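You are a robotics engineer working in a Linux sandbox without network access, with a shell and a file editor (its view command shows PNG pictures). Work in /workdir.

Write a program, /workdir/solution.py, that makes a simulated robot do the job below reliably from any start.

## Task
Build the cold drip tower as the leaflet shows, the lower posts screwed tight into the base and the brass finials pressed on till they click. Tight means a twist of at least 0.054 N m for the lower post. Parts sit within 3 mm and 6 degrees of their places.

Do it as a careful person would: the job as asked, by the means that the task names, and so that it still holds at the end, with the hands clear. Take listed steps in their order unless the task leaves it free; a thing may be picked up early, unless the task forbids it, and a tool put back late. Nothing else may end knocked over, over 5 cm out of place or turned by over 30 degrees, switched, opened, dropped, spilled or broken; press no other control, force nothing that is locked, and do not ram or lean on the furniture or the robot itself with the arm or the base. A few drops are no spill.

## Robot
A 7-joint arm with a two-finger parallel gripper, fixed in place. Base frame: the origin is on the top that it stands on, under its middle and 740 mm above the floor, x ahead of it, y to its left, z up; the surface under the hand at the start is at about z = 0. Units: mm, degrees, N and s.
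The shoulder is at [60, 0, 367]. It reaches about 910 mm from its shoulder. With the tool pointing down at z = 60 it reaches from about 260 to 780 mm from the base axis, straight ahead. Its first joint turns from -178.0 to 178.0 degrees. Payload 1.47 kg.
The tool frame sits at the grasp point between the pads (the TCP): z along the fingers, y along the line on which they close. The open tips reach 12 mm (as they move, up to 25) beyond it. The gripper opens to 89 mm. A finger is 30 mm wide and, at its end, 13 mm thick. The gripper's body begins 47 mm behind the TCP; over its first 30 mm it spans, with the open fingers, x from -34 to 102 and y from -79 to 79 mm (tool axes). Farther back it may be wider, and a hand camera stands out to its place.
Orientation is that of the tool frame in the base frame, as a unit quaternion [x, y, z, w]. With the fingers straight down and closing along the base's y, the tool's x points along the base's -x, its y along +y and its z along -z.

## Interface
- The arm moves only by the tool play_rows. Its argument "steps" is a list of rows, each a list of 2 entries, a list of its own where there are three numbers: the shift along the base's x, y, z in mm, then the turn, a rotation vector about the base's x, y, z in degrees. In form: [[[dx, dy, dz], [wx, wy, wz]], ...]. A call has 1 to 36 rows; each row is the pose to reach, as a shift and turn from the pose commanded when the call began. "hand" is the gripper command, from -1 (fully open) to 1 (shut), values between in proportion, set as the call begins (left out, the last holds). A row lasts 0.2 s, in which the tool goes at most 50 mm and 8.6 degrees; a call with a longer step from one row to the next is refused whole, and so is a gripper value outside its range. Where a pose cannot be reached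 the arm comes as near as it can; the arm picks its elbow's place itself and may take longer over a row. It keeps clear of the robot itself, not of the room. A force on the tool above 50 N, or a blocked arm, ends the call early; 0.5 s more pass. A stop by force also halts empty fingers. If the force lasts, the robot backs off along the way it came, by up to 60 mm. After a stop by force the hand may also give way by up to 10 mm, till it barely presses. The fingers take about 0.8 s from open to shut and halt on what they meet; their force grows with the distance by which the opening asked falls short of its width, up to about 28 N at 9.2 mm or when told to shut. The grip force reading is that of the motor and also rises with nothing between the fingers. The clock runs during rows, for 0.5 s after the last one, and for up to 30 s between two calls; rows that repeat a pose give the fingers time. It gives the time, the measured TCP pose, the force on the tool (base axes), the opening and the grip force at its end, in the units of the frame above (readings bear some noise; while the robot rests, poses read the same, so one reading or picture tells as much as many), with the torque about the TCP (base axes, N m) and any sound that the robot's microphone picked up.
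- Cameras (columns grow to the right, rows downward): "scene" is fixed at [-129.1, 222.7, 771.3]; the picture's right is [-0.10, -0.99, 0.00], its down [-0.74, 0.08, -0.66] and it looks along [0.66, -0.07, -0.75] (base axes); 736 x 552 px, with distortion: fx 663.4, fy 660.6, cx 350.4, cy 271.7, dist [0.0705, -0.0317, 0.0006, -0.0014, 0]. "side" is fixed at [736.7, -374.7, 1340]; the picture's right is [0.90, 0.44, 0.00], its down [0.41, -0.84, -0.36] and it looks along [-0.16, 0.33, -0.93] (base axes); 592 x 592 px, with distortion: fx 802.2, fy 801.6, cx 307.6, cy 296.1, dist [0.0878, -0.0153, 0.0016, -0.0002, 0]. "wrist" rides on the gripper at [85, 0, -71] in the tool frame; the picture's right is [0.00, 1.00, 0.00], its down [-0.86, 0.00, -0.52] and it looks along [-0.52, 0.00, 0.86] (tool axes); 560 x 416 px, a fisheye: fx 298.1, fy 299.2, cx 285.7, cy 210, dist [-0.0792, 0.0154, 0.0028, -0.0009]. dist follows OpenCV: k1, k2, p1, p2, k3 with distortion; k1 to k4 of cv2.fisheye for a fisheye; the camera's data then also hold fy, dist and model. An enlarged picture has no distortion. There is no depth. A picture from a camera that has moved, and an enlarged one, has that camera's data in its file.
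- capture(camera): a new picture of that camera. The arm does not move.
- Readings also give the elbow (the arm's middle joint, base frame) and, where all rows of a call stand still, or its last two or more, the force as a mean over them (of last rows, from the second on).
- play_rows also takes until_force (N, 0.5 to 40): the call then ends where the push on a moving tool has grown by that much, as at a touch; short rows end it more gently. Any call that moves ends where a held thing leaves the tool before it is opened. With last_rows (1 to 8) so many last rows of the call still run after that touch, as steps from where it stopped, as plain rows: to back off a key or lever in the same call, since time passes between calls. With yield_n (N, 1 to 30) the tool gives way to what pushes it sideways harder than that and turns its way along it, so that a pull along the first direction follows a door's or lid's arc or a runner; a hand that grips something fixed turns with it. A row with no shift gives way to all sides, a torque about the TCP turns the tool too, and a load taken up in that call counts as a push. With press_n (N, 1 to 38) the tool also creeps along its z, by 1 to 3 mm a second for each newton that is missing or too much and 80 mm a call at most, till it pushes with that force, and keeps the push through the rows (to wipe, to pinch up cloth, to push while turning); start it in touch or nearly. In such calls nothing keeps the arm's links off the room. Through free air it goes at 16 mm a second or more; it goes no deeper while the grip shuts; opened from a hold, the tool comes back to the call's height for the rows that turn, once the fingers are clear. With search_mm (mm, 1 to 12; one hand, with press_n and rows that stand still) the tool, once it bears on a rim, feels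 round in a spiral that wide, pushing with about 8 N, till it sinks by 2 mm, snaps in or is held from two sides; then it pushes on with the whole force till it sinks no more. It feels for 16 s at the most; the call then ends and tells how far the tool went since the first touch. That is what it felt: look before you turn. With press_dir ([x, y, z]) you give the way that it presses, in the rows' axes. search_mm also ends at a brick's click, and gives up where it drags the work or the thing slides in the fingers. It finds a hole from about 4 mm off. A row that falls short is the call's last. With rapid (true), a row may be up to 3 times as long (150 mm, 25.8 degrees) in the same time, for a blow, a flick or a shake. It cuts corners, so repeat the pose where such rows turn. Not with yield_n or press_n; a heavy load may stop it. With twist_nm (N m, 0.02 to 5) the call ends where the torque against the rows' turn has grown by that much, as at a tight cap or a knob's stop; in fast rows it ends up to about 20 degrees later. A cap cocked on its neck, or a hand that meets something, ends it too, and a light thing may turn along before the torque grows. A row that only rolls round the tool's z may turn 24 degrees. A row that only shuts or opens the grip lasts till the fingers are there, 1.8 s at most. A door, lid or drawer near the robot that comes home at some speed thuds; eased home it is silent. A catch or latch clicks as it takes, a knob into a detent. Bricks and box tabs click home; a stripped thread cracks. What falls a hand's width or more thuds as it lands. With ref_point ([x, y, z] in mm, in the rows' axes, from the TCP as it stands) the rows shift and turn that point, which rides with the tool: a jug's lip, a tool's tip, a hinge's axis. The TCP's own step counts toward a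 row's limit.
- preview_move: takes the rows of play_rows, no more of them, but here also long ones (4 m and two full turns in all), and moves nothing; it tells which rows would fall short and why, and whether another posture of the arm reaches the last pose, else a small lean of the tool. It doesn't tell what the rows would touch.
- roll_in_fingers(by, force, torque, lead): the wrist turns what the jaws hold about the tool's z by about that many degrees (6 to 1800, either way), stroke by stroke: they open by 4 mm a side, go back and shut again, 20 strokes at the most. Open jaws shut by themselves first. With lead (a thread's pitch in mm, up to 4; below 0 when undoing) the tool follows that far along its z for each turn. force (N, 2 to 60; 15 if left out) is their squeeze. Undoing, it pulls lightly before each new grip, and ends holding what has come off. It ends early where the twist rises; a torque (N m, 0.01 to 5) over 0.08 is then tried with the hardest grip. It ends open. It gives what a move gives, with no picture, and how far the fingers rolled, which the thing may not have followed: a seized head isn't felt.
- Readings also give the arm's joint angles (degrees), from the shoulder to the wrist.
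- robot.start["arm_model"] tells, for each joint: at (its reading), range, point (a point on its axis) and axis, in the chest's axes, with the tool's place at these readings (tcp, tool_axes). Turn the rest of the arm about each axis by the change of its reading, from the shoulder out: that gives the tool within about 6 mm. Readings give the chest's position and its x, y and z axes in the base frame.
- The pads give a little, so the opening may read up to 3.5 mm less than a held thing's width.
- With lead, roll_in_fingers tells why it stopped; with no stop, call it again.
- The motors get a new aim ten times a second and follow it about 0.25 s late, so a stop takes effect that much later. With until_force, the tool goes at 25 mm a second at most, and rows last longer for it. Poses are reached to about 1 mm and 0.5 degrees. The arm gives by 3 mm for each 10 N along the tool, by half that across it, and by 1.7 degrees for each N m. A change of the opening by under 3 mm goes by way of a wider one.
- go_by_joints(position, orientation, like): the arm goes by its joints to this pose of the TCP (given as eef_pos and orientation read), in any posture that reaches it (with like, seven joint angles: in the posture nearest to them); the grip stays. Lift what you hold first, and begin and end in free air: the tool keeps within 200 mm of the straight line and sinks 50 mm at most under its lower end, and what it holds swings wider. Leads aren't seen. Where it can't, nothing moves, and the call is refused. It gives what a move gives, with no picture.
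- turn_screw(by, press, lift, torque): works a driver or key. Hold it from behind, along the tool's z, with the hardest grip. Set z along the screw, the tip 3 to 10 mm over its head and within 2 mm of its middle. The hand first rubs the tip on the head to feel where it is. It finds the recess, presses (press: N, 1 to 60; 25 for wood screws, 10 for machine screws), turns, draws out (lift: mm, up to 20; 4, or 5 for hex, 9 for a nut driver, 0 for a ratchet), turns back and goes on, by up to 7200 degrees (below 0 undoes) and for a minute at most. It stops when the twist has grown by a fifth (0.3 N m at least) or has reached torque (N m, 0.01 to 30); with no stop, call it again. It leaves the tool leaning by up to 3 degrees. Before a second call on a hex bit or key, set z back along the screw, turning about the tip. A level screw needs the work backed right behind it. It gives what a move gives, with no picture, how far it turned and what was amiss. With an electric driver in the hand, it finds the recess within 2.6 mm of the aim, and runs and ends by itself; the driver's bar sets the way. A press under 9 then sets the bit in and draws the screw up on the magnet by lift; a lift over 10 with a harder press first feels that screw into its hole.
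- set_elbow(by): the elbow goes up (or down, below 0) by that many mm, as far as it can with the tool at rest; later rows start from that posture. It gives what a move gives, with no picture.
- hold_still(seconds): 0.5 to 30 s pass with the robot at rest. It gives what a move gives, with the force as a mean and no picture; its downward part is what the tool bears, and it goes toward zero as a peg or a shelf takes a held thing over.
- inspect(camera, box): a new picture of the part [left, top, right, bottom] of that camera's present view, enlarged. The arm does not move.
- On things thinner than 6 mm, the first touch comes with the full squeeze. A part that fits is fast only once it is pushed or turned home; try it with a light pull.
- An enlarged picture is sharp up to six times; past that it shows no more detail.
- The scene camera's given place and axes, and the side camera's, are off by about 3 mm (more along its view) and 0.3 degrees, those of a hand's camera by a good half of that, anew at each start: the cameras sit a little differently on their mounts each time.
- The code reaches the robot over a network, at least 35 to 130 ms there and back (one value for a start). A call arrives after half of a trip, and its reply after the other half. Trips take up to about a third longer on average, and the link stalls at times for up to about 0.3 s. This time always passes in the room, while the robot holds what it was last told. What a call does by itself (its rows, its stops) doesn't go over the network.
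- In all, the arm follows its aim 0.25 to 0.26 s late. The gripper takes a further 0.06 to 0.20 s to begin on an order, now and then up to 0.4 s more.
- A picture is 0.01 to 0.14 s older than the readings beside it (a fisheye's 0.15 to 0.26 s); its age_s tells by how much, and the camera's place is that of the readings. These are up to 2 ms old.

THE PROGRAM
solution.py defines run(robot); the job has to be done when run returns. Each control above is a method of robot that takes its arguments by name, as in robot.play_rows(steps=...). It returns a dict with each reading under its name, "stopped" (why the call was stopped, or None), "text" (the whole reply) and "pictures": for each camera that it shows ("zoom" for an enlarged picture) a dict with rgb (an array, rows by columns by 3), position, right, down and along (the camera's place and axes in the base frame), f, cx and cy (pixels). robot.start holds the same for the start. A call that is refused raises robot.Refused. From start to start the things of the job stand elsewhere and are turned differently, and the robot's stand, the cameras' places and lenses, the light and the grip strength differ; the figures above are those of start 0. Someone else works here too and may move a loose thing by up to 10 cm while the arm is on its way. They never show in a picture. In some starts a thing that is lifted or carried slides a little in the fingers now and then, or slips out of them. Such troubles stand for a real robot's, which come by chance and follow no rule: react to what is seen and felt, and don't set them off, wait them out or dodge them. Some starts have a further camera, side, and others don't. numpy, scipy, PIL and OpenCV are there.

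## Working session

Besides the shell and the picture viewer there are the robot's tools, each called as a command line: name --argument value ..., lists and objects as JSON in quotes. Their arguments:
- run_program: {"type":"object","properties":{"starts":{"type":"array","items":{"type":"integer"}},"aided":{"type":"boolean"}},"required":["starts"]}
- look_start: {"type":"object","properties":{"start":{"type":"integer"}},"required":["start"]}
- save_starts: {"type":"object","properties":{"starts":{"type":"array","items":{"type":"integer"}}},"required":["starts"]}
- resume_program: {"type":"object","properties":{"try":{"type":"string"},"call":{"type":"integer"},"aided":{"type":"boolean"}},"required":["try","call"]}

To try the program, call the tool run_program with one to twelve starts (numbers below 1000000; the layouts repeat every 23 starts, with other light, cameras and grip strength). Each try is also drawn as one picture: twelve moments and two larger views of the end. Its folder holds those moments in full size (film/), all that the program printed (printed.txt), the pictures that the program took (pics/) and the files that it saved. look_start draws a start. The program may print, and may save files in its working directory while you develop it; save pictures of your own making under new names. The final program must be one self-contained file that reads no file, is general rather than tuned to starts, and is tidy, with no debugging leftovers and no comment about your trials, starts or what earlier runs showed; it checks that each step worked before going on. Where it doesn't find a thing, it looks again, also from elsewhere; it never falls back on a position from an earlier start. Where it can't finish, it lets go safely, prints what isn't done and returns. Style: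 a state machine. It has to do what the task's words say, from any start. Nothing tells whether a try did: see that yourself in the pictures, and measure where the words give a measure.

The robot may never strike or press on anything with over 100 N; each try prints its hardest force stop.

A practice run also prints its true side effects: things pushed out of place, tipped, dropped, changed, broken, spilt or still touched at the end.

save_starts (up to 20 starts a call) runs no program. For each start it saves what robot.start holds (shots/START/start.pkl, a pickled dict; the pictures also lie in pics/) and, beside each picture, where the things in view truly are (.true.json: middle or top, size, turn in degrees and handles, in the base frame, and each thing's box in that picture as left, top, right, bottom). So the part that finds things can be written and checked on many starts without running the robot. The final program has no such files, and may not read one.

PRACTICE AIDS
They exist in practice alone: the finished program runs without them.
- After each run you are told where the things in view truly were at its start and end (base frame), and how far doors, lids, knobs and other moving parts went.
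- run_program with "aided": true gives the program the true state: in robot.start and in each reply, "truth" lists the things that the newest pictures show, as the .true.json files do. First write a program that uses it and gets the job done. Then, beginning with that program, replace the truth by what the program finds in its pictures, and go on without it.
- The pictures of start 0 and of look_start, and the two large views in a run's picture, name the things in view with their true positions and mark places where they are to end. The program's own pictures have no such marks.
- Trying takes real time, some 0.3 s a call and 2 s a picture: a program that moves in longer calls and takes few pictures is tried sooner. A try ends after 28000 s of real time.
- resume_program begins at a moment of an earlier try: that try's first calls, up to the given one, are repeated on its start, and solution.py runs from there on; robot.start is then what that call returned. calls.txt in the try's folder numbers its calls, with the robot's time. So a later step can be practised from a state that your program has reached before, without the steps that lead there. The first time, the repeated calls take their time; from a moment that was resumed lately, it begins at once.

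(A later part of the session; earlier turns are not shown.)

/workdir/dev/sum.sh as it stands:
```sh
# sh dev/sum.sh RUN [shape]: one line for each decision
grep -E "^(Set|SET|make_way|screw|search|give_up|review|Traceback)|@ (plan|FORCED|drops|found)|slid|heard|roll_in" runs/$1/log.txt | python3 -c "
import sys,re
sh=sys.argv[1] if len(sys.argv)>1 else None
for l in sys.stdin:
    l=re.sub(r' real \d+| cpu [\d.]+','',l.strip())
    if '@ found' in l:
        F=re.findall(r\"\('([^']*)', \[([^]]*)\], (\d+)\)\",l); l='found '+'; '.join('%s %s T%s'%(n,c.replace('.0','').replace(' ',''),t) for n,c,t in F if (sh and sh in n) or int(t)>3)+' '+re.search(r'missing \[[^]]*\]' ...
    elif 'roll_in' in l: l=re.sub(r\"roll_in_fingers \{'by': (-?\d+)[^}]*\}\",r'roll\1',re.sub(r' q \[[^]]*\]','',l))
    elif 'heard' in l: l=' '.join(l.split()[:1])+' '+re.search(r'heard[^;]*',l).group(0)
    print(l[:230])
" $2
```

```bash
cd /workdir; cat src/2_vision.py
```

```text
# ------------------------------------------------------------------------------------------------
# Vision
# ------------------------------------------------------------------------------------------------


def ramp(values, low, high):
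    return np.clip((values - low) / (high - low), 0, 1)


def sample(image, pixels):
    """The image's values at the pixels (rows of points), and zero outside it."""
    pixels = np.clip(pixels, -9, 9999).astype(np.float32)
    return cv2.remap(image, pixels[..., 0], pixels[..., 1], cv2.INTER_LINEAR)


def fill(image, pixels, value):
    hull = cv2.convexHull((8 * pixels + 0.5).astype(np.int32).reshape(-1, 2))
    cv2.fillConvexPoly(image, hull, value, cv2.LINE_8, 3)


def grown(mask, radius):
    return cv2.dilate(mask, cv2.getStructuringElement(cv2.MORPH_ELLIPSE, (2 * radius + 1,) * 2))


def silhouette(body, view, size=None, zoom=1, offset=0):
    """An image of the body with 1 + its material in each pixel, and 0 round it."""
    image = np.zeros(size or view.size, np.uint8)
    pixels, depths = view.project(transform(body.pose, body.shape.circles))
    pixels, depths = pixels * zoom + offset, depths.mean(1)
    for i, material in sorted(body.shape.bands, key=lambda band: -depths[band[0]] - depths[band[0] + 1]):
        fill(image, pixels[i:i + 2], 1 + material)
    if body.shape in (WIDE, NARROW):
        fill(image, 0.4 * (pixels[0] + pixels[-2]) + 0.2 * pixels[[0, -2]].mean((0, 1)), 0)
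    return image


class Lens:
    """What is learnt about a camera: how it sits on its mount, and the board's colour in it."""

    def __init__(self):
        self.mount, self.board_colour = np.eye(4), None


class View:
    """An enlarged picture, which has no distortion."""

    def __init__(self, picture, lens, tool=None, opening=None):
        self.image = cv2.GaussianBlur(picture["rgb"].astype(np.float32), (0, 0), 0.8)
        self.size = self.image.shape[:2]
        self.focal, self.middle = picture["f"], np.array([picture["cx"], picture["cy"]])
        self.lens, self.given = lens, shift(picture["position"])
        left, _, right = np.linalg.svd(np.column_stack([picture[k] for k in ("right", "down", "along")]))
        self.given[:3, :3] = left @ right
        fingers = np.zeros(self.size, np.uint8)
        for side in (1, -1) if tool is not None else ():
            lever = [0, side * (opening / 2 + 36), fingertip(opening) - 60]
            corners = np.r_[finger_corners(opening, side), [lever + 9 * X, lever - 9 * X]]
            palm = lattice([29], [0, 45 * side], [-46.5, -80]).reshape(-1, 3)
            for piece in (corners, palm):
                fill(fingers, self.project(transform(tool, piece))[0], 1)
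        self.free = 1 - grown(fingers, int(self.focal / 100) + 1).astype(np.float32)

    @property
    def camera(self):
        return self.given @ self.lens.mount

    @property
    def eye(self):
        return self.camera[:3, 3]

    def project(self, points):
        """The pixels and the depths of the points."""
        camera = self.camera
        local = (points - camera[:3, 3]) @ camera[:3, :3]
        return self.focal * local[..., :2] / np.maximum(local[..., 2:], 1) + self.middle, local[..., 2]

    def at(self, image, points):
        return sample(image, self.project(points)[0])

    def pixel_size(self, point):
        return max(self.project(point)[1], 1) / self.focal

    def shows(self, body):
        """The share of the body that is in the picture and not behind the fingers."""
        return self.at(self.free, transform(body.pose, body.shape.skin[None, :, :3])).mean()

    def tints(self):
        """How much lighter, redder and yellower than the board each pixel is, as logarithms."""
        red, green, blue = cv2.split(np.log((self.image + 3) / (self.lens.board_colour + 3)).astype("f"))
        return green, red - green, green - blue

    def paleness(self):
        """How much each pixel looks like paper or cloth, with what is printed on it."""
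        _, warm, yellow = self.tints()
        pale = ramp(-warm - 0.5 * yellow, 0.03, 0.12) * self.free
        return cv2.morphologyEx(pale, cv2.MORPH_CLOSE, np.ones((int(self.focal / 24) * 2 + 1,) * 2))

    def materials(self):
        """How much each pixel looks like brass, walnut, glass, and steel or ceramic."""
        light, warm, yellow = self.tints()
        brass = ramp(yellow - 0.9 * warm, 0.15, 0.27) * ramp(warm, -0.16, -0.08) * ramp(yellow, 0.05, 0.2)
        tinted = ramp(yellow - 1.8 * warm, 0.05, 0.13)
        glass = ramp(-warm, 0.04, 0.1) * tinted * (1 - brass) * ramp(light, -1.3, -0.9)
        pale = ramp(-warm, 0.05, 0.1) * (1 - tinted) * ramp(yellow - 1.8 * warm, -0.16, -0.08)
        coarse = cv2.resize(self.image[..., 1], None, fx=120 / self.focal, fy=120 / self.focal)
        around = cv2.resize(cv2.medianBlur(coarse.astype(np.uint8), 17), self.size[::-1]) + 3.0
        reddish = 1.5 * warm - yellow - 0.15 * light + 0.4 * np.log(around / (self.image[..., 1] + 3)).clip(0)
        walnut = ramp(reddish, 0.17, 0.27) * ramp(-light, 0.1, 0.3) * (1 - np.maximum(pale, brass + glass))
        walnut = walnut.astype("f")
        return cv2.merge([brass, walnut, glass, pale]) * self.free[..., None]


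Edges = namedtuple("Edges", "points slopes offsets strengths pixel")


def find_edges(view, body, others, reach):
    """The picture's strongest edges across each visible point of the body's contour.

    offsets are in pixels; slopes tell how many pixels the contour moves as its point moves.
    """
    camera, eye, pixel = view.camera, view.eye, view.pixel_size(body.centre)
    points, directions = body.shape.contour(body.local(eye), min(5 * pixel, body.shape.size / 5))
    points, directions = transform(body.pose, points), directions @ body.pose[:3, :3].T
    seen = view.at(view.free, points[None])[0] > 0.99
    sight = unit(body.centre - eye)
    for other in others:
        in_line = norm(np.cross(other.centre - eye, sight)) < other.shape.size + body.shape.size
        if in_line and other is not body and getattr(other.shape, "material", GLASS) != GLASS:
            seen &= ~other.shape.hides(other.local(points - 0.5 * sight), other.local(eye))
    if seen.sum() < 12:
        return None
    points, directions = points[seen], directions[seen]
    pixels, depths = view.project(points)
    along = unit(view.project(points + 0.1 * directions)[0] - pixels)
    across = along[:, ::-1] * [1, -1]
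    slopes = np.c_[view.focal * across, -np.sum(across * (pixels - view.middle), 1)] / depths[:, None]
    steps = np.arange(-int(reach / pixel) - 4, int(reach / pixel) + 5)
    lines = pixels[:, None] + steps[:, None] * across[:, None]
    profile = sum(sample(view.image, lines + aside * along[:, None]) for aside in (-1.5, 0, 1.5)) / 3
    change = norm(profile[:, 2:] - profile[:, :-2], axis=2)
    before, peak, after = change[:, :-2], change[:, 1:-1], change[:, 2:]
    contrast = np.where((peak > before) & (peak >= after), peak, 0) / (profile[:, 2:-2].mean(2) + 25)
    offsets = steps[2:-2] + np.clip(0.5 * (before - after) / np.minimum(before - 2 * peak + after, -1e-6), -1, 1)
    best = np.argsort(-contrast, 1)[:, :6]
    contrast, offsets = np.take_along_axis(contrast, best, 1), np.take_along_axis(offsets, best, 1)
    return Edges(points, slopes @ camera[:3, :3].T, offsets, contrast ** 2 / (contrast ** 2 + 0.06 ** 2), pixel)


def edge_score(body, views, others=()):
    """The share of the body's contour that lies on edges of the pictures."""
    shares, counts = [0], [1e-9]
    for edges in filter(None, (find_edges(view, body, others, 1) for view in views)):
        slack = np.hypot(0.9, 0.3 / edges.pixel)
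        shares.append(np.max(edges.strengths * np.exp(-0.5 * (edges.offsets / slack) ** 2), 1).mean())
        counts.append(len(edges.points) * edges.pixel)
    return np.average(shares, weights=counts)


def slide(body, views, others, reach, axes=None):
    """Shifts the body, by reach at most along the axes (or its own), to where most edges lie under it."""
    offsets = lattice(*[np.linspace(-r, r, 2 * int(r / (0.5 + r / 8)) + 1) for r in reach]).reshape(-1, 3)
    offsets, votes = offsets @ (body.pose if axes is None else axes)[:3, :3].T, 0
    for edges in filter(None, (find_edges(view, body, others, 0.8 * max(reach)) for view in views)):
        span = np.arange(-40, 41) * max(reach) / 40 / edges.pixel
        misses = (edges.offsets[..., None] - span) / np.hypot(0.8, 0.5 / edges.pixel)
        table = np.max(edges.strengths[..., None] * np.exp(-0.5 * misses ** 2), 1).astype("f")
        columns = (edges.slopes @ offsets.T) / span[41] + 40
        rows = np.broadcast_to(np.arange(len(table))[:, None], columns.shape)
        votes = votes + edges.pixel * sample(table, np.stack([columns, rows], -1)).sum(0)
    body.pose = shift(offsets[np.argmax(votes - 1e-3 * norm(offsets, axis=1))]) @ body.pose


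def fit(body, views, spread, others=(), reaches=(3, 1.5, 0.8), axes=None, lens=None):
    """Moves the body till its contour lies on the pictures' edges.

    spread is how far it may be off, along and about the axes (its own, if none are given).
    With a lens, that camera's place on its mount is fitted along with the body.
    """
    axes = (body.pose if axes is None else axes)[:3, :3]
    stiffness = 1 / np.r_[spread, [2, 2, 2, 0.2, 0.2, 0.2] if lens else [1e-4] * 6] ** 2
    total = np.r_[np.zeros(6), twist(np.eye(4), lens.mount) if lens else np.zeros(6)]
    for reach in reaches:
        found = []
        for view in views:
            edges = find_edges(view, body, others, 1.5 * reach)
            if edges:
                columns = [sign * np.c_[edges.slopes @ base,
                                        np.radians(np.cross(edges.points - pivot, edges.slopes)) @ base]
                           for sign, pivot, base in ((1, body.centre, axes), (-1, view.eye, view.camera[:3, :3]))]
                trust = min(1, 40 / len(edges.points)) / (0.35 ** 2 + (0.2 / edges.pixel) ** 2)
                found.append((edges, np.hstack(columns), trust))
        change = np.zeros(12)
        for k in range(8):
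            matrix, pull = np.diag(stiffness), -stiffness * total
            for edges, slopes, trust in found:
                width = max(0.7, 0.5 * 0.85 ** k * reach / edges.pixel)
                votes = edges.strengths * np.exp(-0.5 * ((edges.offsets - (slopes @ change)[:, None]) / width) ** 2)
                weights = trust / (votes.sum(1) + 0.15)
                matrix = matrix + slopes.T @ (slopes * (weights * votes.sum(1))[:, None])
                pull = pull + slopes.T @ (weights * np.sum(votes * edges.offsets, 1))
            change = np.linalg.solve(matrix, pull)
        total += change
        middle = shift(body.shape.height / 2 * Z)
        body.pose = twisted(body.pose @ middle, np.r_[axes @ change[:3], axes @ change[3:6]]) @ inv(middle)
        if lens:
            lens.mount = twisted(np.eye(4), total[6:])


def align_holes(body, views):
    """Turns a base or shelf about its axis till its three holes lie on those in the pictures."""
    eye = views[0].eye
    if body.shape is not BASE and body.local(eye)[2] < 0:
        body.pose = body.pose @ shift(body.shape.height * Z) @ turn(Y, 180)
    poses = body.pose @ turn(Z, np.arange(-60, 60, 1.0))
    inner, outer = (transform(poses, (body.shape.holes[:3, None] + radius * circle(12)).reshape(-1, 3))
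                    for radius in (2.5, 6))
    contrast = 0
    for view in views:
        steps = np.log((view.at(view.image, inner) + 10) / (view.at(view.image, outer) + 10))
        contrast = contrast + np.sum(np.minimum(norm(steps, axis=2), 0.6) * (view.at(view.free, outer) > 0.99), 1)
    body.pose = poses[np.argmax(contrast)]


def end_for_end(post):
    """The post turned round, with its shaft where it was."""
    shaft = post.shape.outline[post.shape.outline[:, 0] == post.shape.radius, 1]
    return Body(post.shape, post.pose @ shift((shaft.min() + shaft.max()) * Z) @ turn(Y, 180))


def leaning_axes(axis, lean, count):
    """Directions all round the axis, leaning from it by that angle."""
    across = np.eye(3)[np.argmin(np.abs(axis))]
    spokes = circle(count) @ frame(0 * Z, axis, across)[:3, :3].T
    return list(np.cos(np.radians(lean)) * axis + np.sin(np.radians(lean)) * spokes)


@cache
def all_axes(step):
    """Directions all over the sphere, about that angle apart."""
    return [Z, -Z] + [axis for lean in range(step, 180, step)
                      for axis in leaning_axes(Z, lean, 2 + int(288 / step * np.sin(np.radians(lean))))]


Match = namedtuple("Match", "score body")
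FAIR, SURE, GOOD = 0.5, 0.62, 0.68
CLOSE_SCORE = {BRASS: 0.45, WALNUT: 0.45, GLASS: 0.33, PALE: 0.45}  # least edge scores in a close view


def best_of(matches):
    return max(matches, key=lambda match: match.score, default=Match(0, None))


class Finder:
    """Looks for parts in several views at once, by the colours that no known thing accounts for.

    A pose whose colours suit it less well than the gate is not looked at closely.
    """

    def __init__(self, views, scene, known, gate=0.27):
        self.views, self.scene, self.known, self.gate = views, scene, [], gate
        self.evidence = [view.materials() for view in views]
        self.valid = [cv2.merge([view.free] * 3 + [view.free * scene.wood_mask(view)]) for view in views]
        for body in known:
            self.account_for(body)

    def account_for(self, body):
        self.known.append(body)
        for view, evidence, valid in zip(self.views, self.evidence, self.valid):
            if view.shows(body) > 0:
                margin = 1 + int(1.5 / view.pixel_size(body.centre))
                covered = grown(silhouette(body, view), margin) > 0
                in_front = evidence[covered]
                in_front[:, body.shape.materials] = 0
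                valid[covered] *= in_front

    def seeds(self, shape, region, count):
        """The places in the region where most of the shape's materials gather in all views."""
        step = np.clip(shape.radius / 2.5, 4, 10)
        grid = lattice(*[np.arange(low, high, step) for low, high in np.transpose(region)])
        points = transform(self.scene.base.pose, grid.reshape(len(grid), -1, 3))
        votes, seen = 0, 0
        for view, evidence, valid in zip(self.views, self.evidence, self.valid):
            votes = votes + view.at((evidence * valid)[..., shape.materials].max(2), points)
            seen = seen + view.at(np.maximum(valid[..., shape.material], 0.5 * view.free), points)
        share = ramp(votes / np.maximum(seen, 1.8), 0.5, 0.9).ravel()
        points = points.reshape(-1, 3)
        lit = np.flatnonzero(share)
        balls = np.c_[points[lit], 0 * lit][:, None]
        share[lit] *= (clearance(balls, self.scene.fixtures) > 1) & (clearance(balls, STAND) > 30)
        blur, untried = np.array([shape.radius, shape.radius, shape.height / 2]) / step / 1.8, True
        for way in range(3 if shape in POSTS else 1):
            mass = ndimage.gaussian_filter(share.reshape(grid.shape[:3]), np.roll(blur, way), mode="constant")
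< truncated lines 293-407 >
...atches

    def lying(self, shape, seed):
        """The shape's best poses near the seed on its side."""
        matches = self.sweep(shape, seed, leaning_axes(Z, shape.resting_lean, 30), 0.7 * shape.size)
        other_way = next(m for m in matches if angle_between(m.body.axis, matches[0].body.axis) > 60)
        return [self.refine(body, 4) for score, body in (matches[0], other_way) if score > self.gate]

    def leaning(self, shape, seed):
        """The shape's best poses near the seed, whichever way it points."""
        matches, tried = [], []
        for score, body in self.sweep(shape, seed, all_axes(18), 0.7 * shape.size):
            if score > self.gate and len(tried) < 4 and all(angle_between(body.axis, a) > 40 for a in tried):
                tried.append(body.axis)
                matches.append(self.refine(body, 10))
        return matches

    def pivoted(self, post, spot):
        """The post's best poses with either brass end at the spot; its shaft may not stand out."""
        heights, axes, matches = np.linspace(2, post.height - 2, 30), np.array(all_axes(3)), []
        brass = np.any([(low < heights) & (heights < high) for low, high in post.brass], 0)
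        for end in np.mean(post.brass, 1):
            points, votes = spot + axes[:, None] * (heights - end)[:, None], 0
            for view, evidence, valid in zip(self.views, self.evidence, self.valid):
                seen = (view.at(evidence, points) - 0.3) * view.at(valid, points)
                votes = votes + seen[:, brass, BRASS].mean(1) + seen[:, ~brass, WALNUT].mean(1)
            axis = axes[np.argmax(votes)]
            matches.append(self.refine(posed(post, spot + (post.height / 2 - end) * axis, axis), 4))
        return matches

    def find(self, shapes, region, least):
        """Those of the shapes that are found with that score in the region, measured from the base."""
        wanted, found = Counter(shapes), []

        def accept(body):
            wanted[body.shape] -= 1
            found.append(body)
            self.account_for(body)

        for group in ((WIDE, NARROW), (GROUNDS, WATER, CARAFE), POSTS, (LID,),
                      (SPREADER, FILTER), (VALVE,), (FINIAL,)):
            doubtful, count = [], sum(wanted[shape] for shape in group)
            for seed in self.seeds(group[0], region, count + 7) if count else ():
                here = []
                for poses in (self.standing, self.lying, self.leaning):
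                    here += [match for shape in group if wanted[shape] for match in poses(shape, seed)]
                    if best_of(here).score > GOOD:
                        accept(best_of(here).body)
                        break
                else:
                    doubtful += here
            for post in (shape for shape in group if shape in POSTS and wanted[shape]):
                doubtful += [match for spot in self.seeds(FINIAL, region, 8) for match in self.pivoted(post, spot)]
            for score, body in sorted(doubtful, key=lambda match: -match.score):
                if score > least and wanted[body.shape] and self.judge(body).score > least:
                    accept(body)
        return found


def leeway_of(body):
    """How far a body's axis may be off: hardly at all where it stands on a flat end."""
    return 0.1 if abs(body.axis[2]) > 0.9998 else 4


def still_there(body, view, others, strictness):
    """Whether a close view shows the body where it was seen before; if so, its pose is set afresh."""
    least, leeway, matches = strictness * CLOSE_SCORE[body.shape.material], leeway_of(body), []
    for reaches in ((1.2, 0.8), (3, 1.5, 0.8)):
        fresh = Body(body.shape, body.pose)
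        fit(fresh, [view], [1.5, 1.5, 1.5, leeway, leeway, 1], others, reaches)
        matches.append(Match(edge_score(fresh, [view], others), fresh))
    score, fresh = best_of(matches)
    if score < least:
        return False
    if body.shape in POSTS and edge_score(end_for_end(fresh), [view], others) > score + 0.03:
        return False
    body.views.append(view)
    fit(fresh, body.views, [2, 2, 2, leeway, leeway, 1], others, (1.5, 0.8))
    body.pose = fresh.pose
    return edge_score(fresh, [view], others) > 0.8 * least


def find_held(shape, expected, tool, view, others):
    """The part in the fingers: about as expected, or else slid and swung between the pads."""
    body = Body(shape, expected)
    sight = frame(body.centre, body.centre - view.eye, tool[:3, 1])
    slide(body, [view], others, (2.5, 2.5, 0), sight)
    fit(body, [view], [0.7, 0.7, 1.5, 0.2, 0.3, 0.2], others, (1.2, 0.8), sight)
    matches = [Match(edge_score(body, [view], others) + 0.1, body)]
    body.pose = shift(-transform(inv(sight), body.centre)[2] * sight[:3, 2]) @ body.pose
    pads = tool @ shift(12 * Z)
    drops = [*np.arange(0, min(shape.size, 42), 4), -4, -8]
    for swing, drop in itertools.product((0, -8, 8, -18, 18), drops):
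        if best_of(matches).score < 0.88:
            body = Body(shape, shift(-drop * Z) @ pads @ turn(Y, swing) @ inv(pads) @ expected)
            spread = [3, 0.3, 3, 0.5, 6, 1.5] if swing else [0.7, 0.3, 3, 0.3, 1, 0.5]
            fit(body, [view], spread, others, (4, 2, 0.8), tool)
            unlikeliness = 0.001 * abs(drop) + 0.005 * angle_between(body.axis, expected[:3, 2])
            matches.append(Match(edge_score(body, [view], others) - unlikeliness, body))
    return best_of(matches)


def is_seated(body, views, others):
    """Whether the views show the body in the seat where it was left; if so, its pose is set afresh."""
    fresh = Body(body.shape, body.pose)
    fit(fresh, views, [0.5, 0.5, 0.7, 0.4, 0.4, 0.5], others, (1.5, 0.8))
    seated = (edge_score(fresh, views, others) > CLOSE_SCORE[body.shape.material]
              and norm(fresh.centre - body.centre) < 2.2)
    if seated:
        body.pose = fresh.pose
    return seated


def measure_base(scene, close, wide):
    """The base's exact pose, or None. The camera's place on its mount is fitted along with it."""
    rough, lens = scene.base, close[0].lens
    centre = Finder(close, scene, []).sweep(BASE, rough.centre, [Z], 35)[0].body.centre
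    base = Body(BASE, shift(centre - rough.centre) @ rough.pose)
    fit(base, close, [6, 6, 6, 0.1, 0.1, 1], (), (8, 4, 2))
    align_holes(base, close)
    fit(base, close + wide, [3, 3, 3, 0.1, 0.1, 2], (), (3, 2, 1.2, 0.8, 0.8), lens=lens)
    return base if edge_score(base, close) > FAIR else None


def find_board(views):
    """The base's rough pose, from the row of three dark discs on the pale board, and its score."""
    step, origin = 6, np.array([-400.0, -1000.0, 30.0])
    ground = origin + step * lattice(range(270), range(334), [0])[:, :, 0]
    total, count = 0, 1e-6
    for view in views:
        red, green, blue = cv2.split(view.at(view.image, ground) + 3)
        wooden = ramp(red / blue, 1.15, 1.3) * (red > green) * view.at(view.free, ground)
        usual = np.sum(green * wooden) / (wooden.sum() + 1)
        total, count = total + wooden * np.log(green / (usual + 1)), count + wooden
    shade = (total / np.maximum(count, 1)).astype("f")
    places = step * lattice(range(-74, 75), range(-74, 75), [0])[:, :, 0]
    best = Match(-1, None)
    for angle in range(-180, 180, 2):
        local = (places @ turn(Z, angle)[:3, :3])[..., :2]
        board = np.all((local > BOARD[0, :2]) & (local < [BOARD[1, 0], 150]), -1)
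        discs = np.min([norm(local - at, axis=-1) for at in [(0, 0)] + SHELF_OFFSETS], 0) < 73
        kernel = (board & ~discs) / np.sum(board & ~discs) - discs / discs.sum()
        scores = cv2.filter2D(shade, -1, kernel.astype("f"), borderType=cv2.BORDER_CONSTANT)
        if scores.max() > best.score:
            foot = ground.reshape(-1, 3)[np.argmax(scores)] - 18 * Z
            best = Match(scores.max(), Body(BASE, shift(foot) @ turn(Z, angle)))
    return best


def board_colour(views, base):
    points = transform(base.pose, lattice(*[np.linspace(*span, 50) for span in BOARD.T[:2]], [0])[:, :, 0])
    return np.median(np.concatenate([v.at(v.image, points)[v.at(v.free, points) > 0.99] for v in views]), 0)


def find_leaflet(views, base):
    """The pose of the middle of the leaflet's lower edge: x along that edge, z up the sheet."""
    papers = [view.paleness() for view in views]
    best = np.array([-170.0, 290, 0])
    for reach, inset in (([130, 70, 20], 16), ([30, 14, 4], 7), ([8, 4, 1], 3)):
        trials = best + reach * lattice(*[np.linspace(-1, 1, 11)] * 3).reshape(-1, 3)
        poses = (base.pose @ shift(trials * [1, 1, 0] + (TABLE[1, 2] + 5) * Z) @ turn(Z, trials[:, 2])
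                 @ turn(X, -LEAFLET_LEAN))
        score = 0
        for sign in (1, -1):
            half, low = LEAFLET_WIDTH / 2 - sign * inset, sign * inset
            border = np.r_[np.linspace([-half, 0, low], [half, 0, low], 30),
                           lattice([-half, half], [0], np.linspace(low, 150, 8)).reshape(-1, 3)]
            points = transform(poses, border)
            score = score + sign * sum(view.at(paper, points).sum(1) for view, paper in zip(views, papers))
        best = trials[np.argmax(score)]
    return poses[np.argmax(score)]


def find_cloth(views, base, leaflet):
    """Balls that fill the heap of pale cloth on the table."""
    step = 6
    ground = lattice(np.arange(BOARD[0, 0], TABLE[1, 0], step), np.arange(BOARD[0, 1], TABLE[1, 1], step),
                     [TABLE[1, 2] + 4])[:, :, 0]
    points = transform(base.pose, ground)
    pale, seen = 0, 1e-6
    for view in views:
        pale = pale + view.at(view.paleness(), points)
        seen = seen + view.at(view.free, points)
    beside = np.abs(transform(inv(leaflet), points)[..., 0]) > LEAFLET_WIDTH / 2 + 30
    cloth = beside & (pale / seen > 0.7) & (ground[..., 1] > BOARD[1, 1])
    depth = step * ndimage.distance_transform_edt(cloth | beside & (seen < 0.5) & (ground[..., 1] > 330))
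    wide = ndimage.binary_propagation(depth > 45, mask=depth > 16)
    depth, balls = depth * (wide & cloth), []
    while depth.max() > 0:
        radius, centre = depth.max(), points.reshape(-1, 3)[np.argmax(depth)]
        balls.append(Body(Block((0, 0, 0), radius), shift(centre + radius / 4 * Z)))
        depth[norm(points - centre, axis=-1) + depth < radius + 14] = 0
    return balls


class Scene:
    """What is known about the table: the fixed things, the loose parts and the tower so far."""

    def __init__(self, base, leaflet=None, cloth=()):
        at = base.pose
        self.base, self.cloth, self.loose, self.placed = base, list(cloth), [], {}
        self.doubted = []  # parts that are kept clear of until they have been looked for
        self.shunned = []  # spots to which the robot would not take its wrist
        self.tried = []  # the poses of the tool at which it was to grip a part, in the present step
        self.table, self.board = box(at, TABLE), box(at, BOARD)
        holders = [holder(at, *measures) for measures in HOLDERS]
        self.supports = [base, self.table, self.board, *holders, *[box(at, rail) for rail in RAILS]]
        self.fixtures = [*self.supports, box(at, WALL), box(at, WALL_SHELF), *STAND, *cloth]
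        self.unseen = leaflet is None
        if self.unseen:
            self.leaflet = box(at, UNSEEN_BACK)
            self.fixtures.append(box(at, UNSEEN_FRONT))
        else:
            self.leaflet = box(leaflet, [(-LEAFLET_WIDTH / 2, 0, -5), (LEAFLET_WIDTH / 2, 60, LEAFLET_HEIGHT)])
        self.fixtures.append(self.leaflet)
        self.inlays = [base, *holders[:6], holder(at @ shift(10.5 * Z), 0, 0, 29, 0, 0.5, PALE),
                       *[holder(at @ shift(19.5 * Z), x, y, 6.3, 4.3, 0.5, BRASS) for x, y, _ in CORNERS]]

    def parts(self, *left_out):
        return [body for body in self.loose + list(self.placed.values()) if body not in left_out]

    def obstacles(self, *left_out):
        return self.fixtures + self.doubted + self.shunned + self.parts(*left_out)

    def doubt(self, body):
        self.loose.remove(body)
        self.doubted.append(body)

    def lies_open(self, index):
        """Whether the part placed in that step could be knocked off, with nothing over it."""
        covered = any(i > index and (STEPS[i].support == index or len(STEPS[i].shape.holes)) for i in self.placed)
        return not covered and STEPS[index].shape not in (LOWER, FILTER)

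    def seat(self, index):
        """Where the part of that step belongs: upright, on its support as that was seen to stand."""
        step, seat = STEPS[index], shift(nominal_foot(index))
        if step.support in self.placed:
            mouth = step.offset.clip(0) + step.entry * Z
            seat[:2, 3] = self.base.local(transform(self.placed[step.support].pose, mouth))[:2]
        return self.base.pose @ seat

    def in_seat(self, body, index):
        """Whether the body stands in the seat of that step, though perhaps not yet fast."""
        off = body.centre - Body(body.shape, self.seat(index)).centre
        lean = angle_between(body.axis * np.sign(body.axis[2]) if len(body.shape.holes) else body.axis, Z)
        return norm(off[:2]) < 2.5 and abs(off[2]) < (6 if body.shape in (LOWER, FINIAL) else 2.2) and lean < 5

    def missing(self):
        return list((Counter(step.shape for step in STEPS)
                     - Counter(body.shape for body in self.parts())).elements())

    def take_stock(self, views, regions, least, **options):
        """Brings the list of loose parts up to date with the views."""
        finder = Finder(views, self, self.inlays + list(self.placed.values()), **options)
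        for body in list(self.loose):
            if sum(finder.sees(body, view) for view in views) >= 2 and not finder.confirms(body):
                self.doubt(body)
            else:
                finder.account_for(body)
        for region in regions:
            self.loose += finder.find(self.missing(), region, least)

    def tower_height(self):
        tops = [self.base.local(body.centre)[2] + body.shape.height / 2 for body in self.placed.values()]
        return max(tops, default=0)

    def wood_mask(self, view):
        """1 where the view has bare wood behind the parts, so that pale ones stand out."""
        signs = lattice([-1, 1], [-1, 1], [-1, 1]).reshape(-1, 3)
        table, pale = np.zeros(view.size, np.uint8), np.zeros(view.size, np.uint8)
        for block in [self.table, self.leaflet, STAND[0], *self.cloth]:
            half = block.shape.half + block.shape.rounding * 0.8
            corners = transform(block.pose, signs * half)
            lines = np.linspace(corners[:, None], corners[None], 24).reshape(-1, 3)
            pixels, depths = view.project(lines)
            if np.any(depths > 60):
                fill(table if block is self.table else pale, pixels[depths > 60], 1)
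        return 1 - grown(np.maximum(1 - table, pale), 3)
```

```bash
cd /workdir; sh dev/sum.sh 031_start36 finial | grep -i finial; echo; sh dev/sum.sh 036_start59 finial | grep found | head -2; cat dev/sv.py dev/data.py dev/pics.py dev/mock.py dev/show.py; grep -n "^search\|^survey\|^give" runs/036_start59/log.txt; ls runs/036_start59/*search* | head -60 | xargs -n1 basename | tr '\n' ' '
```

```text
found finial 388,-19,9 T0; finial 495,-472,24 T0; finial 231,26,10 T0 missing []
found finial 388,-19,9 T0; finial 495,-472,24 T0; finial 231,26,10 T0 missing []
@ plan finial [388. -19.   9.] T0 lean 0 hold [-0. -0. 34.] cost 3.1
@ plan finial [ 495. -472.   24.] T0 lean 0 hold [-9.  0. 29.] cost 3.7
@ plan finial [231.  26.  10.] T0 lean -15 hold [12.  0. 30.] cost 4.0
search 14 finial
found finial 231,26,11 T0 missing []
@ plan finial [231.  26.  11.] T0 lean 30 hold [-17.   0.  32.] cost 4.4

found finial 495,-472,24 T0; finial 389,-20,11 T0; finial 232,23,12 T120 missing []
found finial 495,-472,24 T0; finial 389,-20,11 T0; finial 232,23,12 T120 missing []
"""python dev/sv.py RUN first last [region]: Finder afresh on saved pictures, against the truth"""
import sys; sys.path.insert(0,'/workdir/dev')
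from data import *
INV={v.name:k for k,v in NAMES.items()}
def check(run,a,b,regions=None,only=None,least=FAIR,**o):
    r='/workdir/runs/'+run; F=[f for f in sorted(glob.glob(r+'/*.pkl'),key=num) if a<=num(f)<=b]
    S=sorted(glob.glob(r+'/*scene.dat'),key=num); S0=[f for f in S if num(f)<=a] or S[:1]
    sc,lens,_=scene_of(S0[-1]); D=[rd(f) for f in F]; D=[d for d in D if d['pic']['position'][2]<700]; V=[viewof(d,lens) for d in D]; T={}
    for x in D:
        for t in x['truth'] or []: T[(t['name'],round(t['centre'][0]/9),round(t['centre'][1]/9))]=t
    T=list(T.values()); t0=time.process_time()
    keep=[x for x in sc.loose if only and x.shape.name not in only]
    fd=Finder(V,sc,sc.inlays+list(sc.placed.values())+keep,**o)
    want=list((Counter(s.shape for s in STEPS)-Counter(x.shape for x in keep+list(sc.placed.values()))).elements())
    found=[]
    for reg in regions or [WORK_SPACE]:
        found+=fd.find(list((Counter(want)-Counter(x.shape for x in found)).elements()),reg,least)
    out=[]
    for x in found:
        t=min([t for t in T if t['name']==INV[x.shape.name]],key=lambda t:norm(t['centre']-x.centre),default=None)
        e=norm(t['centre']-x.centre) if t else 99; dt=abs(angle_between(x.axis,Z)-t['tilt']) if t else 99
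        if e>2 or dt>3 or only: out.append('%s %s T%.0f err %.1f dT %.0f'%(x.shape.name,x.centre.round(),angle_between(x.axis,Z),e,dt))
    print(run,a,b,len(V),'views; missing',[s.name for s in (Counter(want)-Counter(x.shape for x in found)).elements()],out,'cpu %.0f'%(time.process_time()-t0),flush=True)
    return sc,V,T,fd,found
if __name__=='__main__':
    for run in sys.argv[1:]:
        F=sorted(glob.glob('/workdir/runs/'+run+'/*_survey.pkl'),key=num)[:9]; check(run,num(F[0]),num(F[-1]))
import sys,glob,pickle,time; sys.path.insert(0,'/workdir/dev')
from sol import *
from geo import load,tile,start
np.set_printoptions(precision=2,suppress=True,linewidth=170)
NAMES={'upper post':UPPER,'lower post':LOWER,'wide holed shelf':WIDE,'narrow holed shelf':NARROW,'small glass carafe':CARAFE,'grounds glass':GROUNDS,'ceramic filter':FILTER,'drip spreader':SPREADER,'brass drip valve':VALVE,'water glass':WATER,'walnut tower lid':LID,'brass finial':FINIAL,'drip tower base':BASE}
def toolof(st):
    T=shift(st['eef_pos']); T[:3,:3]=Rotation.from_quat(st['orientation']).as_matrix(); return T
def viewof(d,lens): return View(d['pic'],lens,toolof(d['state']),d['state']['opening'])
OLD={int(r.split('start')[1]):r for r in glob.glob('/workdir/runs/009*')+glob.glob('/workdir/runs/010*')}
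def old(s):
    D=[load(f'{OLD[s]}/sv{i}.pkl') for i in range(6)]; T={}
    for d in D:
        for t in d['truth']: T[(t['name'],round(t['centre'][0]/9),round(t['centre'][1]/9))]=t
    T=list(T.values()); a=[t for t in T if t['name']=='wide holed shelf'][0]['yaw']
    lens=Lens(); V=[viewof(d,lens) for d in D]; B=turn(Z,a)@shift([540,21,12])
    P=transform(B,lattice(np.arange(-370,380,10),np.arange(-90,215,10),[0])[:,:,0])
    lens.board_colour=np.median(np.concatenate([v.at(v.image,P)[v.at(v.free,P)>.99] for v in V]),0)
    return V,B,T
def colour(m): return np.clip(m@np.array([[0,200,255],[30,30,180],[200,200,0],[255,255,255.]]),0,255).astype(np.uint8)
def draw(v,bodies,k=1,col=(0,0,255)):
    im=cv2.resize(np.clip(v.image[...,::-1],0,255).astype(np.uint8),None,fx=k,fy=k,interpolation=cv2.INTER_CUBIC).copy()
    for b in bodies:
        if v.shows(b)==0: continue
        P,_=b.shape.contour(b.local(v.eye),4*v.pixel_size(b.centre)/k)
        for u in (v.project(transform(b.pose,P))[0]+.5)*k-.5:
            if np.all(np.abs(u)<5000): cv2.circle(im,(int(round(u[0]*16)),int(round(u[1]*16))),10,col,-1,cv2.LINE_AA,4)
    return im
def rd(f):
    d=pickle.load(open(f,'rb'))
    if d['pic']['rgb'].ndim<3: d['pic']['rgb']=cv2.imdecode(d['pic']['rgb'],cv2.IMREAD_COLOR)
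    return d
BYNAME={s.name:s for s in NAMES.values()}
def rundir(s,n=None):
    c=[r for r in sorted(glob.glob(f'/workdir/runs/*_start{s}')) if len(glob.glob(r+'/*_survey.pkl'))>=9 and (n is None or int(r.split('/')[-1][:3])==n)]
    return c[-1]
def scene_of(f):
    d=pickle.load(open(f,'rb')); lens=Lens(); lens.mount=d['mount']; lens.board_colour=d['colour']
    leaf=d['leaflet']@shift(-np.array([0,30,(LEAFLET_HEIGHT-5)/2]))
    sc=Scene(Body(BASE,d['base']),leaf,[Body(Block((0,0,0),r),p) for r,p in d['cloth']])
    sc.loose=[Body(BYNAME[n],p) for n,p in d['loose']]; sc.placed={i:Body(STEPS[i].shape,p) for i,p in d['placed'].items()}
    return sc,lens,d
def survey(s,n=None):
    r=rundir(s,n); sc,lens,d=scene_of(sorted(glob.glob(r+'/*scene.dat'))[0]); sc.loose=[]
    D=[rd(f) for f in sorted(glob.glob(r+'/*_survey.pkl'))[:9]]; V=[viewof(x,lens) for x in D]
    T={}
    for x in D:
        for t in x['truth'] or []: T[(t['name'],round(t['centre'][0]/9),round(t['centre'][1]/9))]=t
    return sc,V[:3],V[3:],list(T.values()),d
def redo(s,n=None):
    """survey with base, leaflet measured afresh by the present code"""
    import os
    sc,C,W,T,d=survey(s,n); lens=C[0].lens; f=f'/workdir/tmp/cache{s}_{rundir(s,n).split("/")[-1][:3]}.pkl'
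    if not os.path.exists(f):
        lens.mount=np.eye(4); a=round(twist(np.eye(4),sc.base.pose)[5]/45)*45
        b=measure_base(Scene(Body(BASE,turn(Z,a)@shift([545,18,12]))),C,W); lens.board_colour=board_colour(W,b); L=find_leaflet(W,b); K=find_cloth(W,b,L)
        pickle.dump((b.pose,L,[(c.shape.rounding,c.pose) for c in K],lens.mount,lens.board_colour),open(f,'wb'))
    B,L,K,lens.mount,lens.board_colour=pickle.load(open(f,'rb'))
    return Scene(Body(BASE,B),L,[Body(Block((0,0,0),r),p) for r,p in K]),C,W,T,d
def wire(im,v,b,k=1,col=(0,255,0)):
    S=lattice([-1,1],[-1,1],[-1,1]).reshape(-1,3); P=transform(b.pose,S*b.shape.half)
    for i in range(8):
        for j in range(i):
            if np.abs(S[i]-S[j]).sum()==2:
                u,z=v.project(np.linspace(P[i],P[j],150))
                for q in u[z>30]*k:
                    if np.all(np.abs(q)<3000): cv2.circle(im,(int(q[0]),int(q[1])),1,col,-1)
    return im
num=lambda f:int(f.split('/')[-1].split('_')[0])
def scene_at(r,n):
    return scene_of([f for f in sorted(glob.glob(r+'/*scene.dat'),key=num) if num(f)<=n][-1])
def view_at(r,n,lens):
    d=rd(glob.glob(r+'/%03d_*.pkl'%n)[0]); return viewof(d,lens),d
"""python dev/pics.py RUN first last [cols] [size]: the zoom pictures of these calls, with fitted contours"""
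import sys; sys.path.insert(0,'/workdir/dev')
from data import *
r=glob.glob('/workdir/runs/'+sys.argv[1])[0]; a,b=int(sys.argv[2]),int(sys.argv[3]); S=int(sys.argv[5]) if len(sys.argv)>5 else 400
num=lambda f:int(f.split('/')[-1].split('_')[0])
sc,lens,d=scene_of(sorted(glob.glob(r+'/*scene.dat'),key=num)[0]); ims=[]
for f in sorted(glob.glob(r+'/*.pkl'),key=num):
    k=num(f)
    if a<=k<=b:
        x=rd(f); v=viewof(x,lens); B=[]; im=None
        for g in glob.glob(r+'/%03d_*.dat'%k):
            if 'scene' not in g: t=pickle.load(open(g,'rb')); B.append(Body(BYNAME[t[0]],t[2]))
        im=cv2.resize(draw(v,B),(S,S*v.size[0]//v.size[1])); im=cv2.copyMakeBorder(im[:S],0,max(0,S-im.shape[0]),0,0,cv2.BORDER_CONSTANT)
        cv2.putText(im,f.split('/')[-1][:-4],(4,16),0,.55,(0,255,255),1); ims.append(im)
tile(ims,int(sys.argv[4]) if len(sys.argv)>4 else 4)
"""kinematic mock: python dev/mock.py [-v] starts"""
import sys; sys.path.insert(0,'/workdir/dev')
from data import *
import sol
VERB='-v' in sys.argv
class Fake:
    class Refused(Exception): pass
    def __init__(s,st):
        s.q=np.array(st['joint angles'],float); s.T=link_poses(s.q)[-1]; s.o=88.9; s.t=0; s.calls=0; s.pics=0; s.swings=0; s.worst={}
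        s.start=dict(st); s.start.update(s.reply())
    def reply(s,stopped=None,text=''):
        return {'eef_pos':s.T[:3,3],'orientation':Rotation.from_matrix(s.T[:3,:3]).as_quat(),'joint angles':s.q,'opening':s.o,'stopped':stopped,'text':text,'ft_force':[0,0,0],'torque':[0,0,0]}
    def check(s,Q,kind):
        b=s.b; tools=link_poses(Q)[-1]; held=b.arm.holds()
        obs=b.scene.obstacles(b.body if held or s.state in('grasp','screw','release','set_down') else None)
        g={'arm':clearance(arm_balls(Q),obs).min(),'hand':clearance(carried(tools,hand_balls(s.o)),obs).min()}
        if held and b.hold is not None and s.state=='carry': g['part']=clearance(carried(tools@b.hold,b.body.shape.skin),obs).min()
        if g['arm']<s.worst.get(b.index,(30,))[0]:
            o=min(obs,key=lambda o:clearance(arm_balls(Q),[o]).min()); s.worst[b.index]=(round(g['arm']),s.state,kind,getattr(o.shape,'name',o.centre.round().tolist()))
        for k,v in g.items():
            if v<{'arm':8,'hand':.5,'part':2}[k]: print('    ! %s gap %.1f in %s %s'%(k,v,s.state,kind))
        if not in_range(Q).all(): print('    ! joint range in',s.state,Q[~in_range(Q)][0].round())
    def play_rows(s,steps,hand=None,until_force=None,**k):
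        s.calls+=1; assert len(steps)<=36; S=np.array(steps); d=np.diff(np.r_[np.zeros((1,2,3)),S],axis=0)
        assert norm(d[:,0],axis=1).max()<=50 and norm(d[:,1],axis=1).max()<=8.6,(norm(d,axis=2).max(0))
        P=[twisted(s.T,x.ravel()) for x in S]; stopped=None; text=''; b=s.b
        if hand is not None: s.o=b.plan.grip.width if hand==1 else (1-hand)/2*88.9
        if until_force and b.arm.holds() and s.state in('seat','set_down','press'):
            z=b.place[2,3]; keep=[p for p in P if (p@b.hold)[2,3]>=z-.01]
            if len(keep)<len(P): p=P[len(keep)]; P=keep+[shift((z-(p@b.hold)[2,3])*Z)@p]; stopped='the force on the tool changed by as much as was asked'; text='heard: snap'
        Q=[s.q]
        for p in P:
            js=sol.JOINT_STEP; sol.JOINT_STEP=30; f=follow(Q[-1],p); sol.JOINT_STEP=js
            if f is None: Q=None; break
            Q.append(f[-1])
        Q=Q and np.array(Q)
        if Q is None: print('    ! unreachable rows in',s.state); return s.reply('the arm was blocked')
        s.check(Q,'rows'); s.q,s.T=Q[-1],P[-1]; s.t+=.2*len(P)+.6
        return s.reply(stopped,text)
    def go_by_joints(s,position,orientation,like):
        s.calls+=1; q=np.array(like); s.check(np.linspace(s.q,q,80),'joints'); s.t+=1+np.abs(q-s.q).max()/50
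        if s.b.arm.holds(): s.swings+=1; print('    ~ swing with load',s.b.body.shape.name,s.q.round(),q.round(),s.T[:3,3].round(),np.round(position))
        s.q=q; s.T=link_poses(q)[-1]; return s.reply()
    def roll_in_fingers(s,**k): s.o=22.7; s.t+=40; return s.reply(text='rose to the torque')
    def hold_still(s,**k): return s.reply()
def mock(sn,seed=None):
    F=[f for r in sorted(glob.glob('/workdir/runs/0[2-9]*_start*'))[::-1] if int(r.split('start')[1])%23==sn for f in sorted(glob.glob(r+'/[0-9]*scene.dat'),key=num)[:1]]
    F=[f for f in F if len(pickle.load(open(f,'rb'))['loose'])==18]
    if not F: print(sn,'no scene'); return
    sc,_,d=scene_of(F[0])
    st=pickle.load(open(f'/workdir/shots/{sn}/start.pkl','rb')); r=Fake(st); r.start=st; b=Builder(r); r.b=b; b.scene=sc
    r.q=np.array(d['posture'],float); r.T=link_poses(r.q)[-1]; b.arm.read(r.reply()); b.arm.aim=r.T
    def look(*a,**k): r.pics+=1; r.t+=1
    b.arm.look=look; sc.take_stock=lambda *a,**k:None
    sol.still_there=lambda *a,**k:True; sol.is_seated=lambda *a,**k:True; sol.find_held=lambda shape,e,*a,**k:Match(1,Body(shape,e))
    state=b.choose; t0=time.process_time(); n=0; line=''
    while state:
        r.state=state.__name__; t=time.process_time()
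        try: nxt=state()
        except Setback as e:
            print('    SETBACK',r.state,b.step.shape.name,e); n+=1; b.setbacks[b.index]+=1; nxt=b.recover if n<4 and '-s' not in sys.argv else None
        if r.state in('choose','make_way') and nxt and nxt.__name__=='approach':
            p=b.plan; msg='%s%s L%d c%.1f'%('ASIDE ' if b.aside else '',p.body.shape.name[:4],p.grip.lean,p.cost); line+=msg+'; '
            if VERB: print(msg,'hold',p.hold[:3,3].round(),'tilt %.0f'%(angle_between(p.hover.tool[:3,2],-Z)),p.hover.posture.round(),'%.1fs'%(time.process_time()-t))
        state=nxt
    mock.b=b
    print(sn,line,'| arm gaps',r.worst,'| placed',len(sc.placed),'sim %.0f calls %d pics %d cpu %.0f'%(r.t,r.calls,r.pics,time.process_time()-t0),flush=True)
if __name__=='__main__':
    for a in sys.argv[1:]:
        if a[0]!='-': mock(int(a))
"""python dev/show.py RUN state[,state] [index...]: calls made in these states"""
import sys,re,glob
f=glob.glob(f'/workdir/runs/{sys.argv[1]}')[0]+'/log.txt'; S=sys.argv[2].split(','); I=sys.argv[3:]; on=False
for l in open(f):
    l=l.rstrip()
    if l[:1] not in ' S':
        w=l.split(); on=(w[0] in S or S==['all']) and (not I or w[1] in I)
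        if on: print(re.sub(r' real.*','',l))
    elif on and 'inspect' not in l:
        l=re.sub(r'; the commanded pose[^;]*','',l); l=l.replace('the force on the tool changed by as much as was asked','touch').replace('play_rows ','').replace("'steps': ",'n').replace("'until_force': ",'uf').replace('stopped in row','row').replace("'",'').replace(', ',',')
        l=re.sub(r'(\d\.\d\d)\d+',r'\1',l)
        if '-q' not in I: l=re.sub(r' q \[[^]]*\]','',l)
        print(l.strip()[:230])
3:survey None False real 11
38:search 0 carafe real 462
199:search 4 wide shelf real 1223
570:search 14 finial real 2728
609:search 14 finial real 3167
646:search 14 finial real 3480
659:search 14 finial real 3567
676:search 14 finial real 3714
678:give_up 14 finial real 3714
042_search.pkl 045_search.pkl 048_search.pkl 158_search.pkl 161_search.pkl 164_search.pkl 430_search.pkl 434_search.pkl 437_search.pkl 462_search.pkl 465_search.pkl 468_search.pkl 492_search.pkl 495_search.pkl 498_search.pkl 501_search.pkl 504_search.pkl 507_search.pkl 
```

```bash
cd /workdir; sed -n 290,410p src/2_vision.py
```

```text
        blur, untried = np.array([shape.radius, shape.radius, shape.height / 2]) / step / 1.8, True
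        for way in range(3 if shape in POSTS else 1):
            mass = ndimage.gaussian_filter(share.reshape(grid.shape[:3]), np.roll(blur, way), mode="constant")
            for _ in range(count):
                best = np.argmax(mass.ravel() * untried)
                if mass.flat[best] < 0.1:
                    break
                yield points[best]
                untried &= norm((points - points[best]) * [1, 1, 0.4], axis=1) > 1.3 * shape.radius + 12

    def sweep(self, shape, centre, axes, reach):
        """For each axis, the body within reach of the centre whose silhouettes suit the colours best."""
        scale = min(shape.size / (12 if len(axes) > 20 else 20), shape.radius / 3)
        half, play = int(1.3 * shape.size / scale) + 3, int(1.5 * reach / scale) + 1
        span = np.arange(fft.next_fast_len(2 * (half + play) + 1, real=True)) - half - play
        offsets = lattice(*[np.linspace(-reach, reach, 15)] * 3).reshape(225, 15, 3)
        bodies = [posed(shape, centre, axis) for axis in axes]
        scores, count = np.zeros((len(axes), 225, 15), "f"), 1e-6
        for view, evidence, valid in zip(self.views, self.evidence, self.valid):
            if view.shows(bodies[0]) < 0.3:
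                continue
            middle, zoom = view.project(centre)[0], view.pixel_size(centre) / scale
            pixels = lattice(span, span)[..., ::-1] / zoom + middle
            patch = (0.3 + (sample(evidence, pixels) - 0.3) * sample(valid, pixels))[..., shape.materials]
            labels = np.array([silhouette(body, view, (2 * half + 1,) * 2, zoom, half - zoom * middle)
                               for body in bodies])
            rims = np.array([(grown(label, 2) > 0) & (label == 0) for label in labels])
            area = np.count_nonzero(labels, axis=(1, 2), keepdims=True).astype("f")
            layers = [(patch[..., i], (labels == 1 + m) / area) for i, m in enumerate(shape.materials)]
            layers.append((patch.max(2), rims / -rims.sum((1, 2), "f", keepdims=True)))
            spectrum = sum(fft.rfft2(layer) * fft.rfft2(kernels, layer.shape).conj() for layer, kernels in layers)
            places = (view.project(centre + offsets)[0] - middle) * zoom + play
            scores += [sample(fits, places) for fits in fft.irfft2(spectrum, patch.shape[:2])]
            count += 1
        matches = [Match(score.max() / count, posed(shape, centre + offsets.reshape(-1, 3)[score.argmax()], axis))
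                   for score, axis in zip(scores, axes)]
        return sorted(matches, key=lambda match: -match.score)

    def colour_score(self, body):
        """How much more of the body's materials there is inside its silhouettes than round them."""
        shape, sums = body.shape, np.zeros(5)
        for view, evidence, valid in zip(self.views, self.evidence, self.valid):
            if view.shows(body) > 0:
                pixel = view.pixel_size(body.centre)
                labels = silhouette(body, view)
                inside = np.nonzero(labels)
                own = (*inside, labels[inside] - 1)
                rim = grown(labels, 1 + int(3.5 / pixel)) > 0
                rim = (*np.nonzero(rim & (grown(labels, int(1 / pixel)) == 0)), shape.material)
                sums += pixel ** 2 * np.array([evidence[own] @ valid[own], valid[own].sum(), len(own[0]),
                                               evidence[rim] @ valid[rim], valid[rim].sum()])
        return sums[0] / max(sums[1], 0.5 * sums[2], 1) - sums[3] / max(sums[4], 1)

    def gap_under(self, body):
        return clearance(body.skin, self.scene.supports + self.known)

    def judge(self, body):
        """The body's score: by its colours and edges, less where it floats or sinks into something."""
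        body.views, gap = [view for view in self.views if view.shows(body) > 0.3], self.gap_under(body)
        score = 0.4 * self.colour_score(body) + 0.6 * edge_score(body, body.views, self.known)
        score += 0.08 * (body.shape.material == GLASS)
        return Match(score - 0.03 * max(0, -gap - 1.5) - 0.08 * ramp(gap, 3, 9), body)

    def refine(self, body, leeway):
        """The body set exactly, with its axis turned by about leeway at most, and its score."""
        shape, matches = body.shape, []
        for lean in (9, 5) if leeway > 5 else ():
            axes = [body.axis] + leaning_axes(body.axis, lean, 6)
            body = self.sweep(shape, body.centre, axes, shape.size / 5)[0].body
        body = self.sweep(shape, body.centre, [body.axis], max(4, shape.size / 8))[0].body
        views = [view for view in self.views if view.shows(body) > 0.3]
        across = max(3, shape.radius / 12)
        reach = (across, across, max(5, shape.size / 3.5))
        for _ in range(2 if views else 0):
            slide(body, views, self.known, reach)
            if len(shape.holes):
                fit(body, views, [2, 2, 2, leeway, leeway, 1], self.known, (3, 1.5))
                align_holes(body, views)
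            fit(body, views, [2, 2, 2, leeway, leeway, 3], self.known, (3, 1.5, 0.8)[leeway < 1:])
            matches.append(self.judge(body))
            if shape in POSTS:
                reverse = end_for_end(body)
                slide(reverse, views, self.known, (1, 1, 8))
                fit(reverse, views, [2, 2, 2, leeway, leeway, 3], self.known, (1.5, 0.8))
                matches.append(self.judge(reverse))
                body = best_of(matches).body
            gap = self.gap_under(body)
            if not 2 < abs(gap) < 15:
                break
            sight = np.mean([unit(view.eye - body.centre) for view in views], 0)
            body, reach = Body(shape, shift(-gap * sight / sight[2]) @ body.pose), (2, 2, 2)
        return best_of(matches)

    def sees(self, body, view):
        """Whether the body is in the view, and not behind the tower."""
        points = body.skin[::5, :3]
        hidden = [other.shape.hides(other.local(points), other.local(view.eye)) for other in self.scene.placed.values()]
        return view.shows(body) > 0.7 and np.mean(np.any(hidden, 0)) < 0.3

    def confirms(self, body):
        """Whether the body is where it was thought to be; if so, its pose is set afresh."""
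        score, fresh = self.refine(body, leeway_of(body))
        if score > FAIR and norm(fresh.centre - body.centre) < 5:
            body.pose, body.views = fresh.pose, fresh.views
        return body.pose is fresh.pose

    def standing(self, shape, seed):
        """The shape's best poses near the seed on its foot or on its head. The first is likelier."""
        matches = []
        for score, body in self.sweep(shape, seed, [Z, -Z], 0.7 * shape.size):
            if score > self.gate and (body.axis[2] > 0 or not len(shape.holes)):
                level = self.refine(body, 0.1)
                if not level.body:
                    continue
                askew = Body(shape, level.body.pose)
                fit(askew, level.body.views, [2, 2, 2, 5, 5, 1], self.known)
                matches += [Match(level.score + 0.02 + 0.01 * body.axis[2], level.body), self.judge(askew)]
        return matches

    def lying(self, shape, seed):
        """The shape's best poses near the seed on its side."""
```

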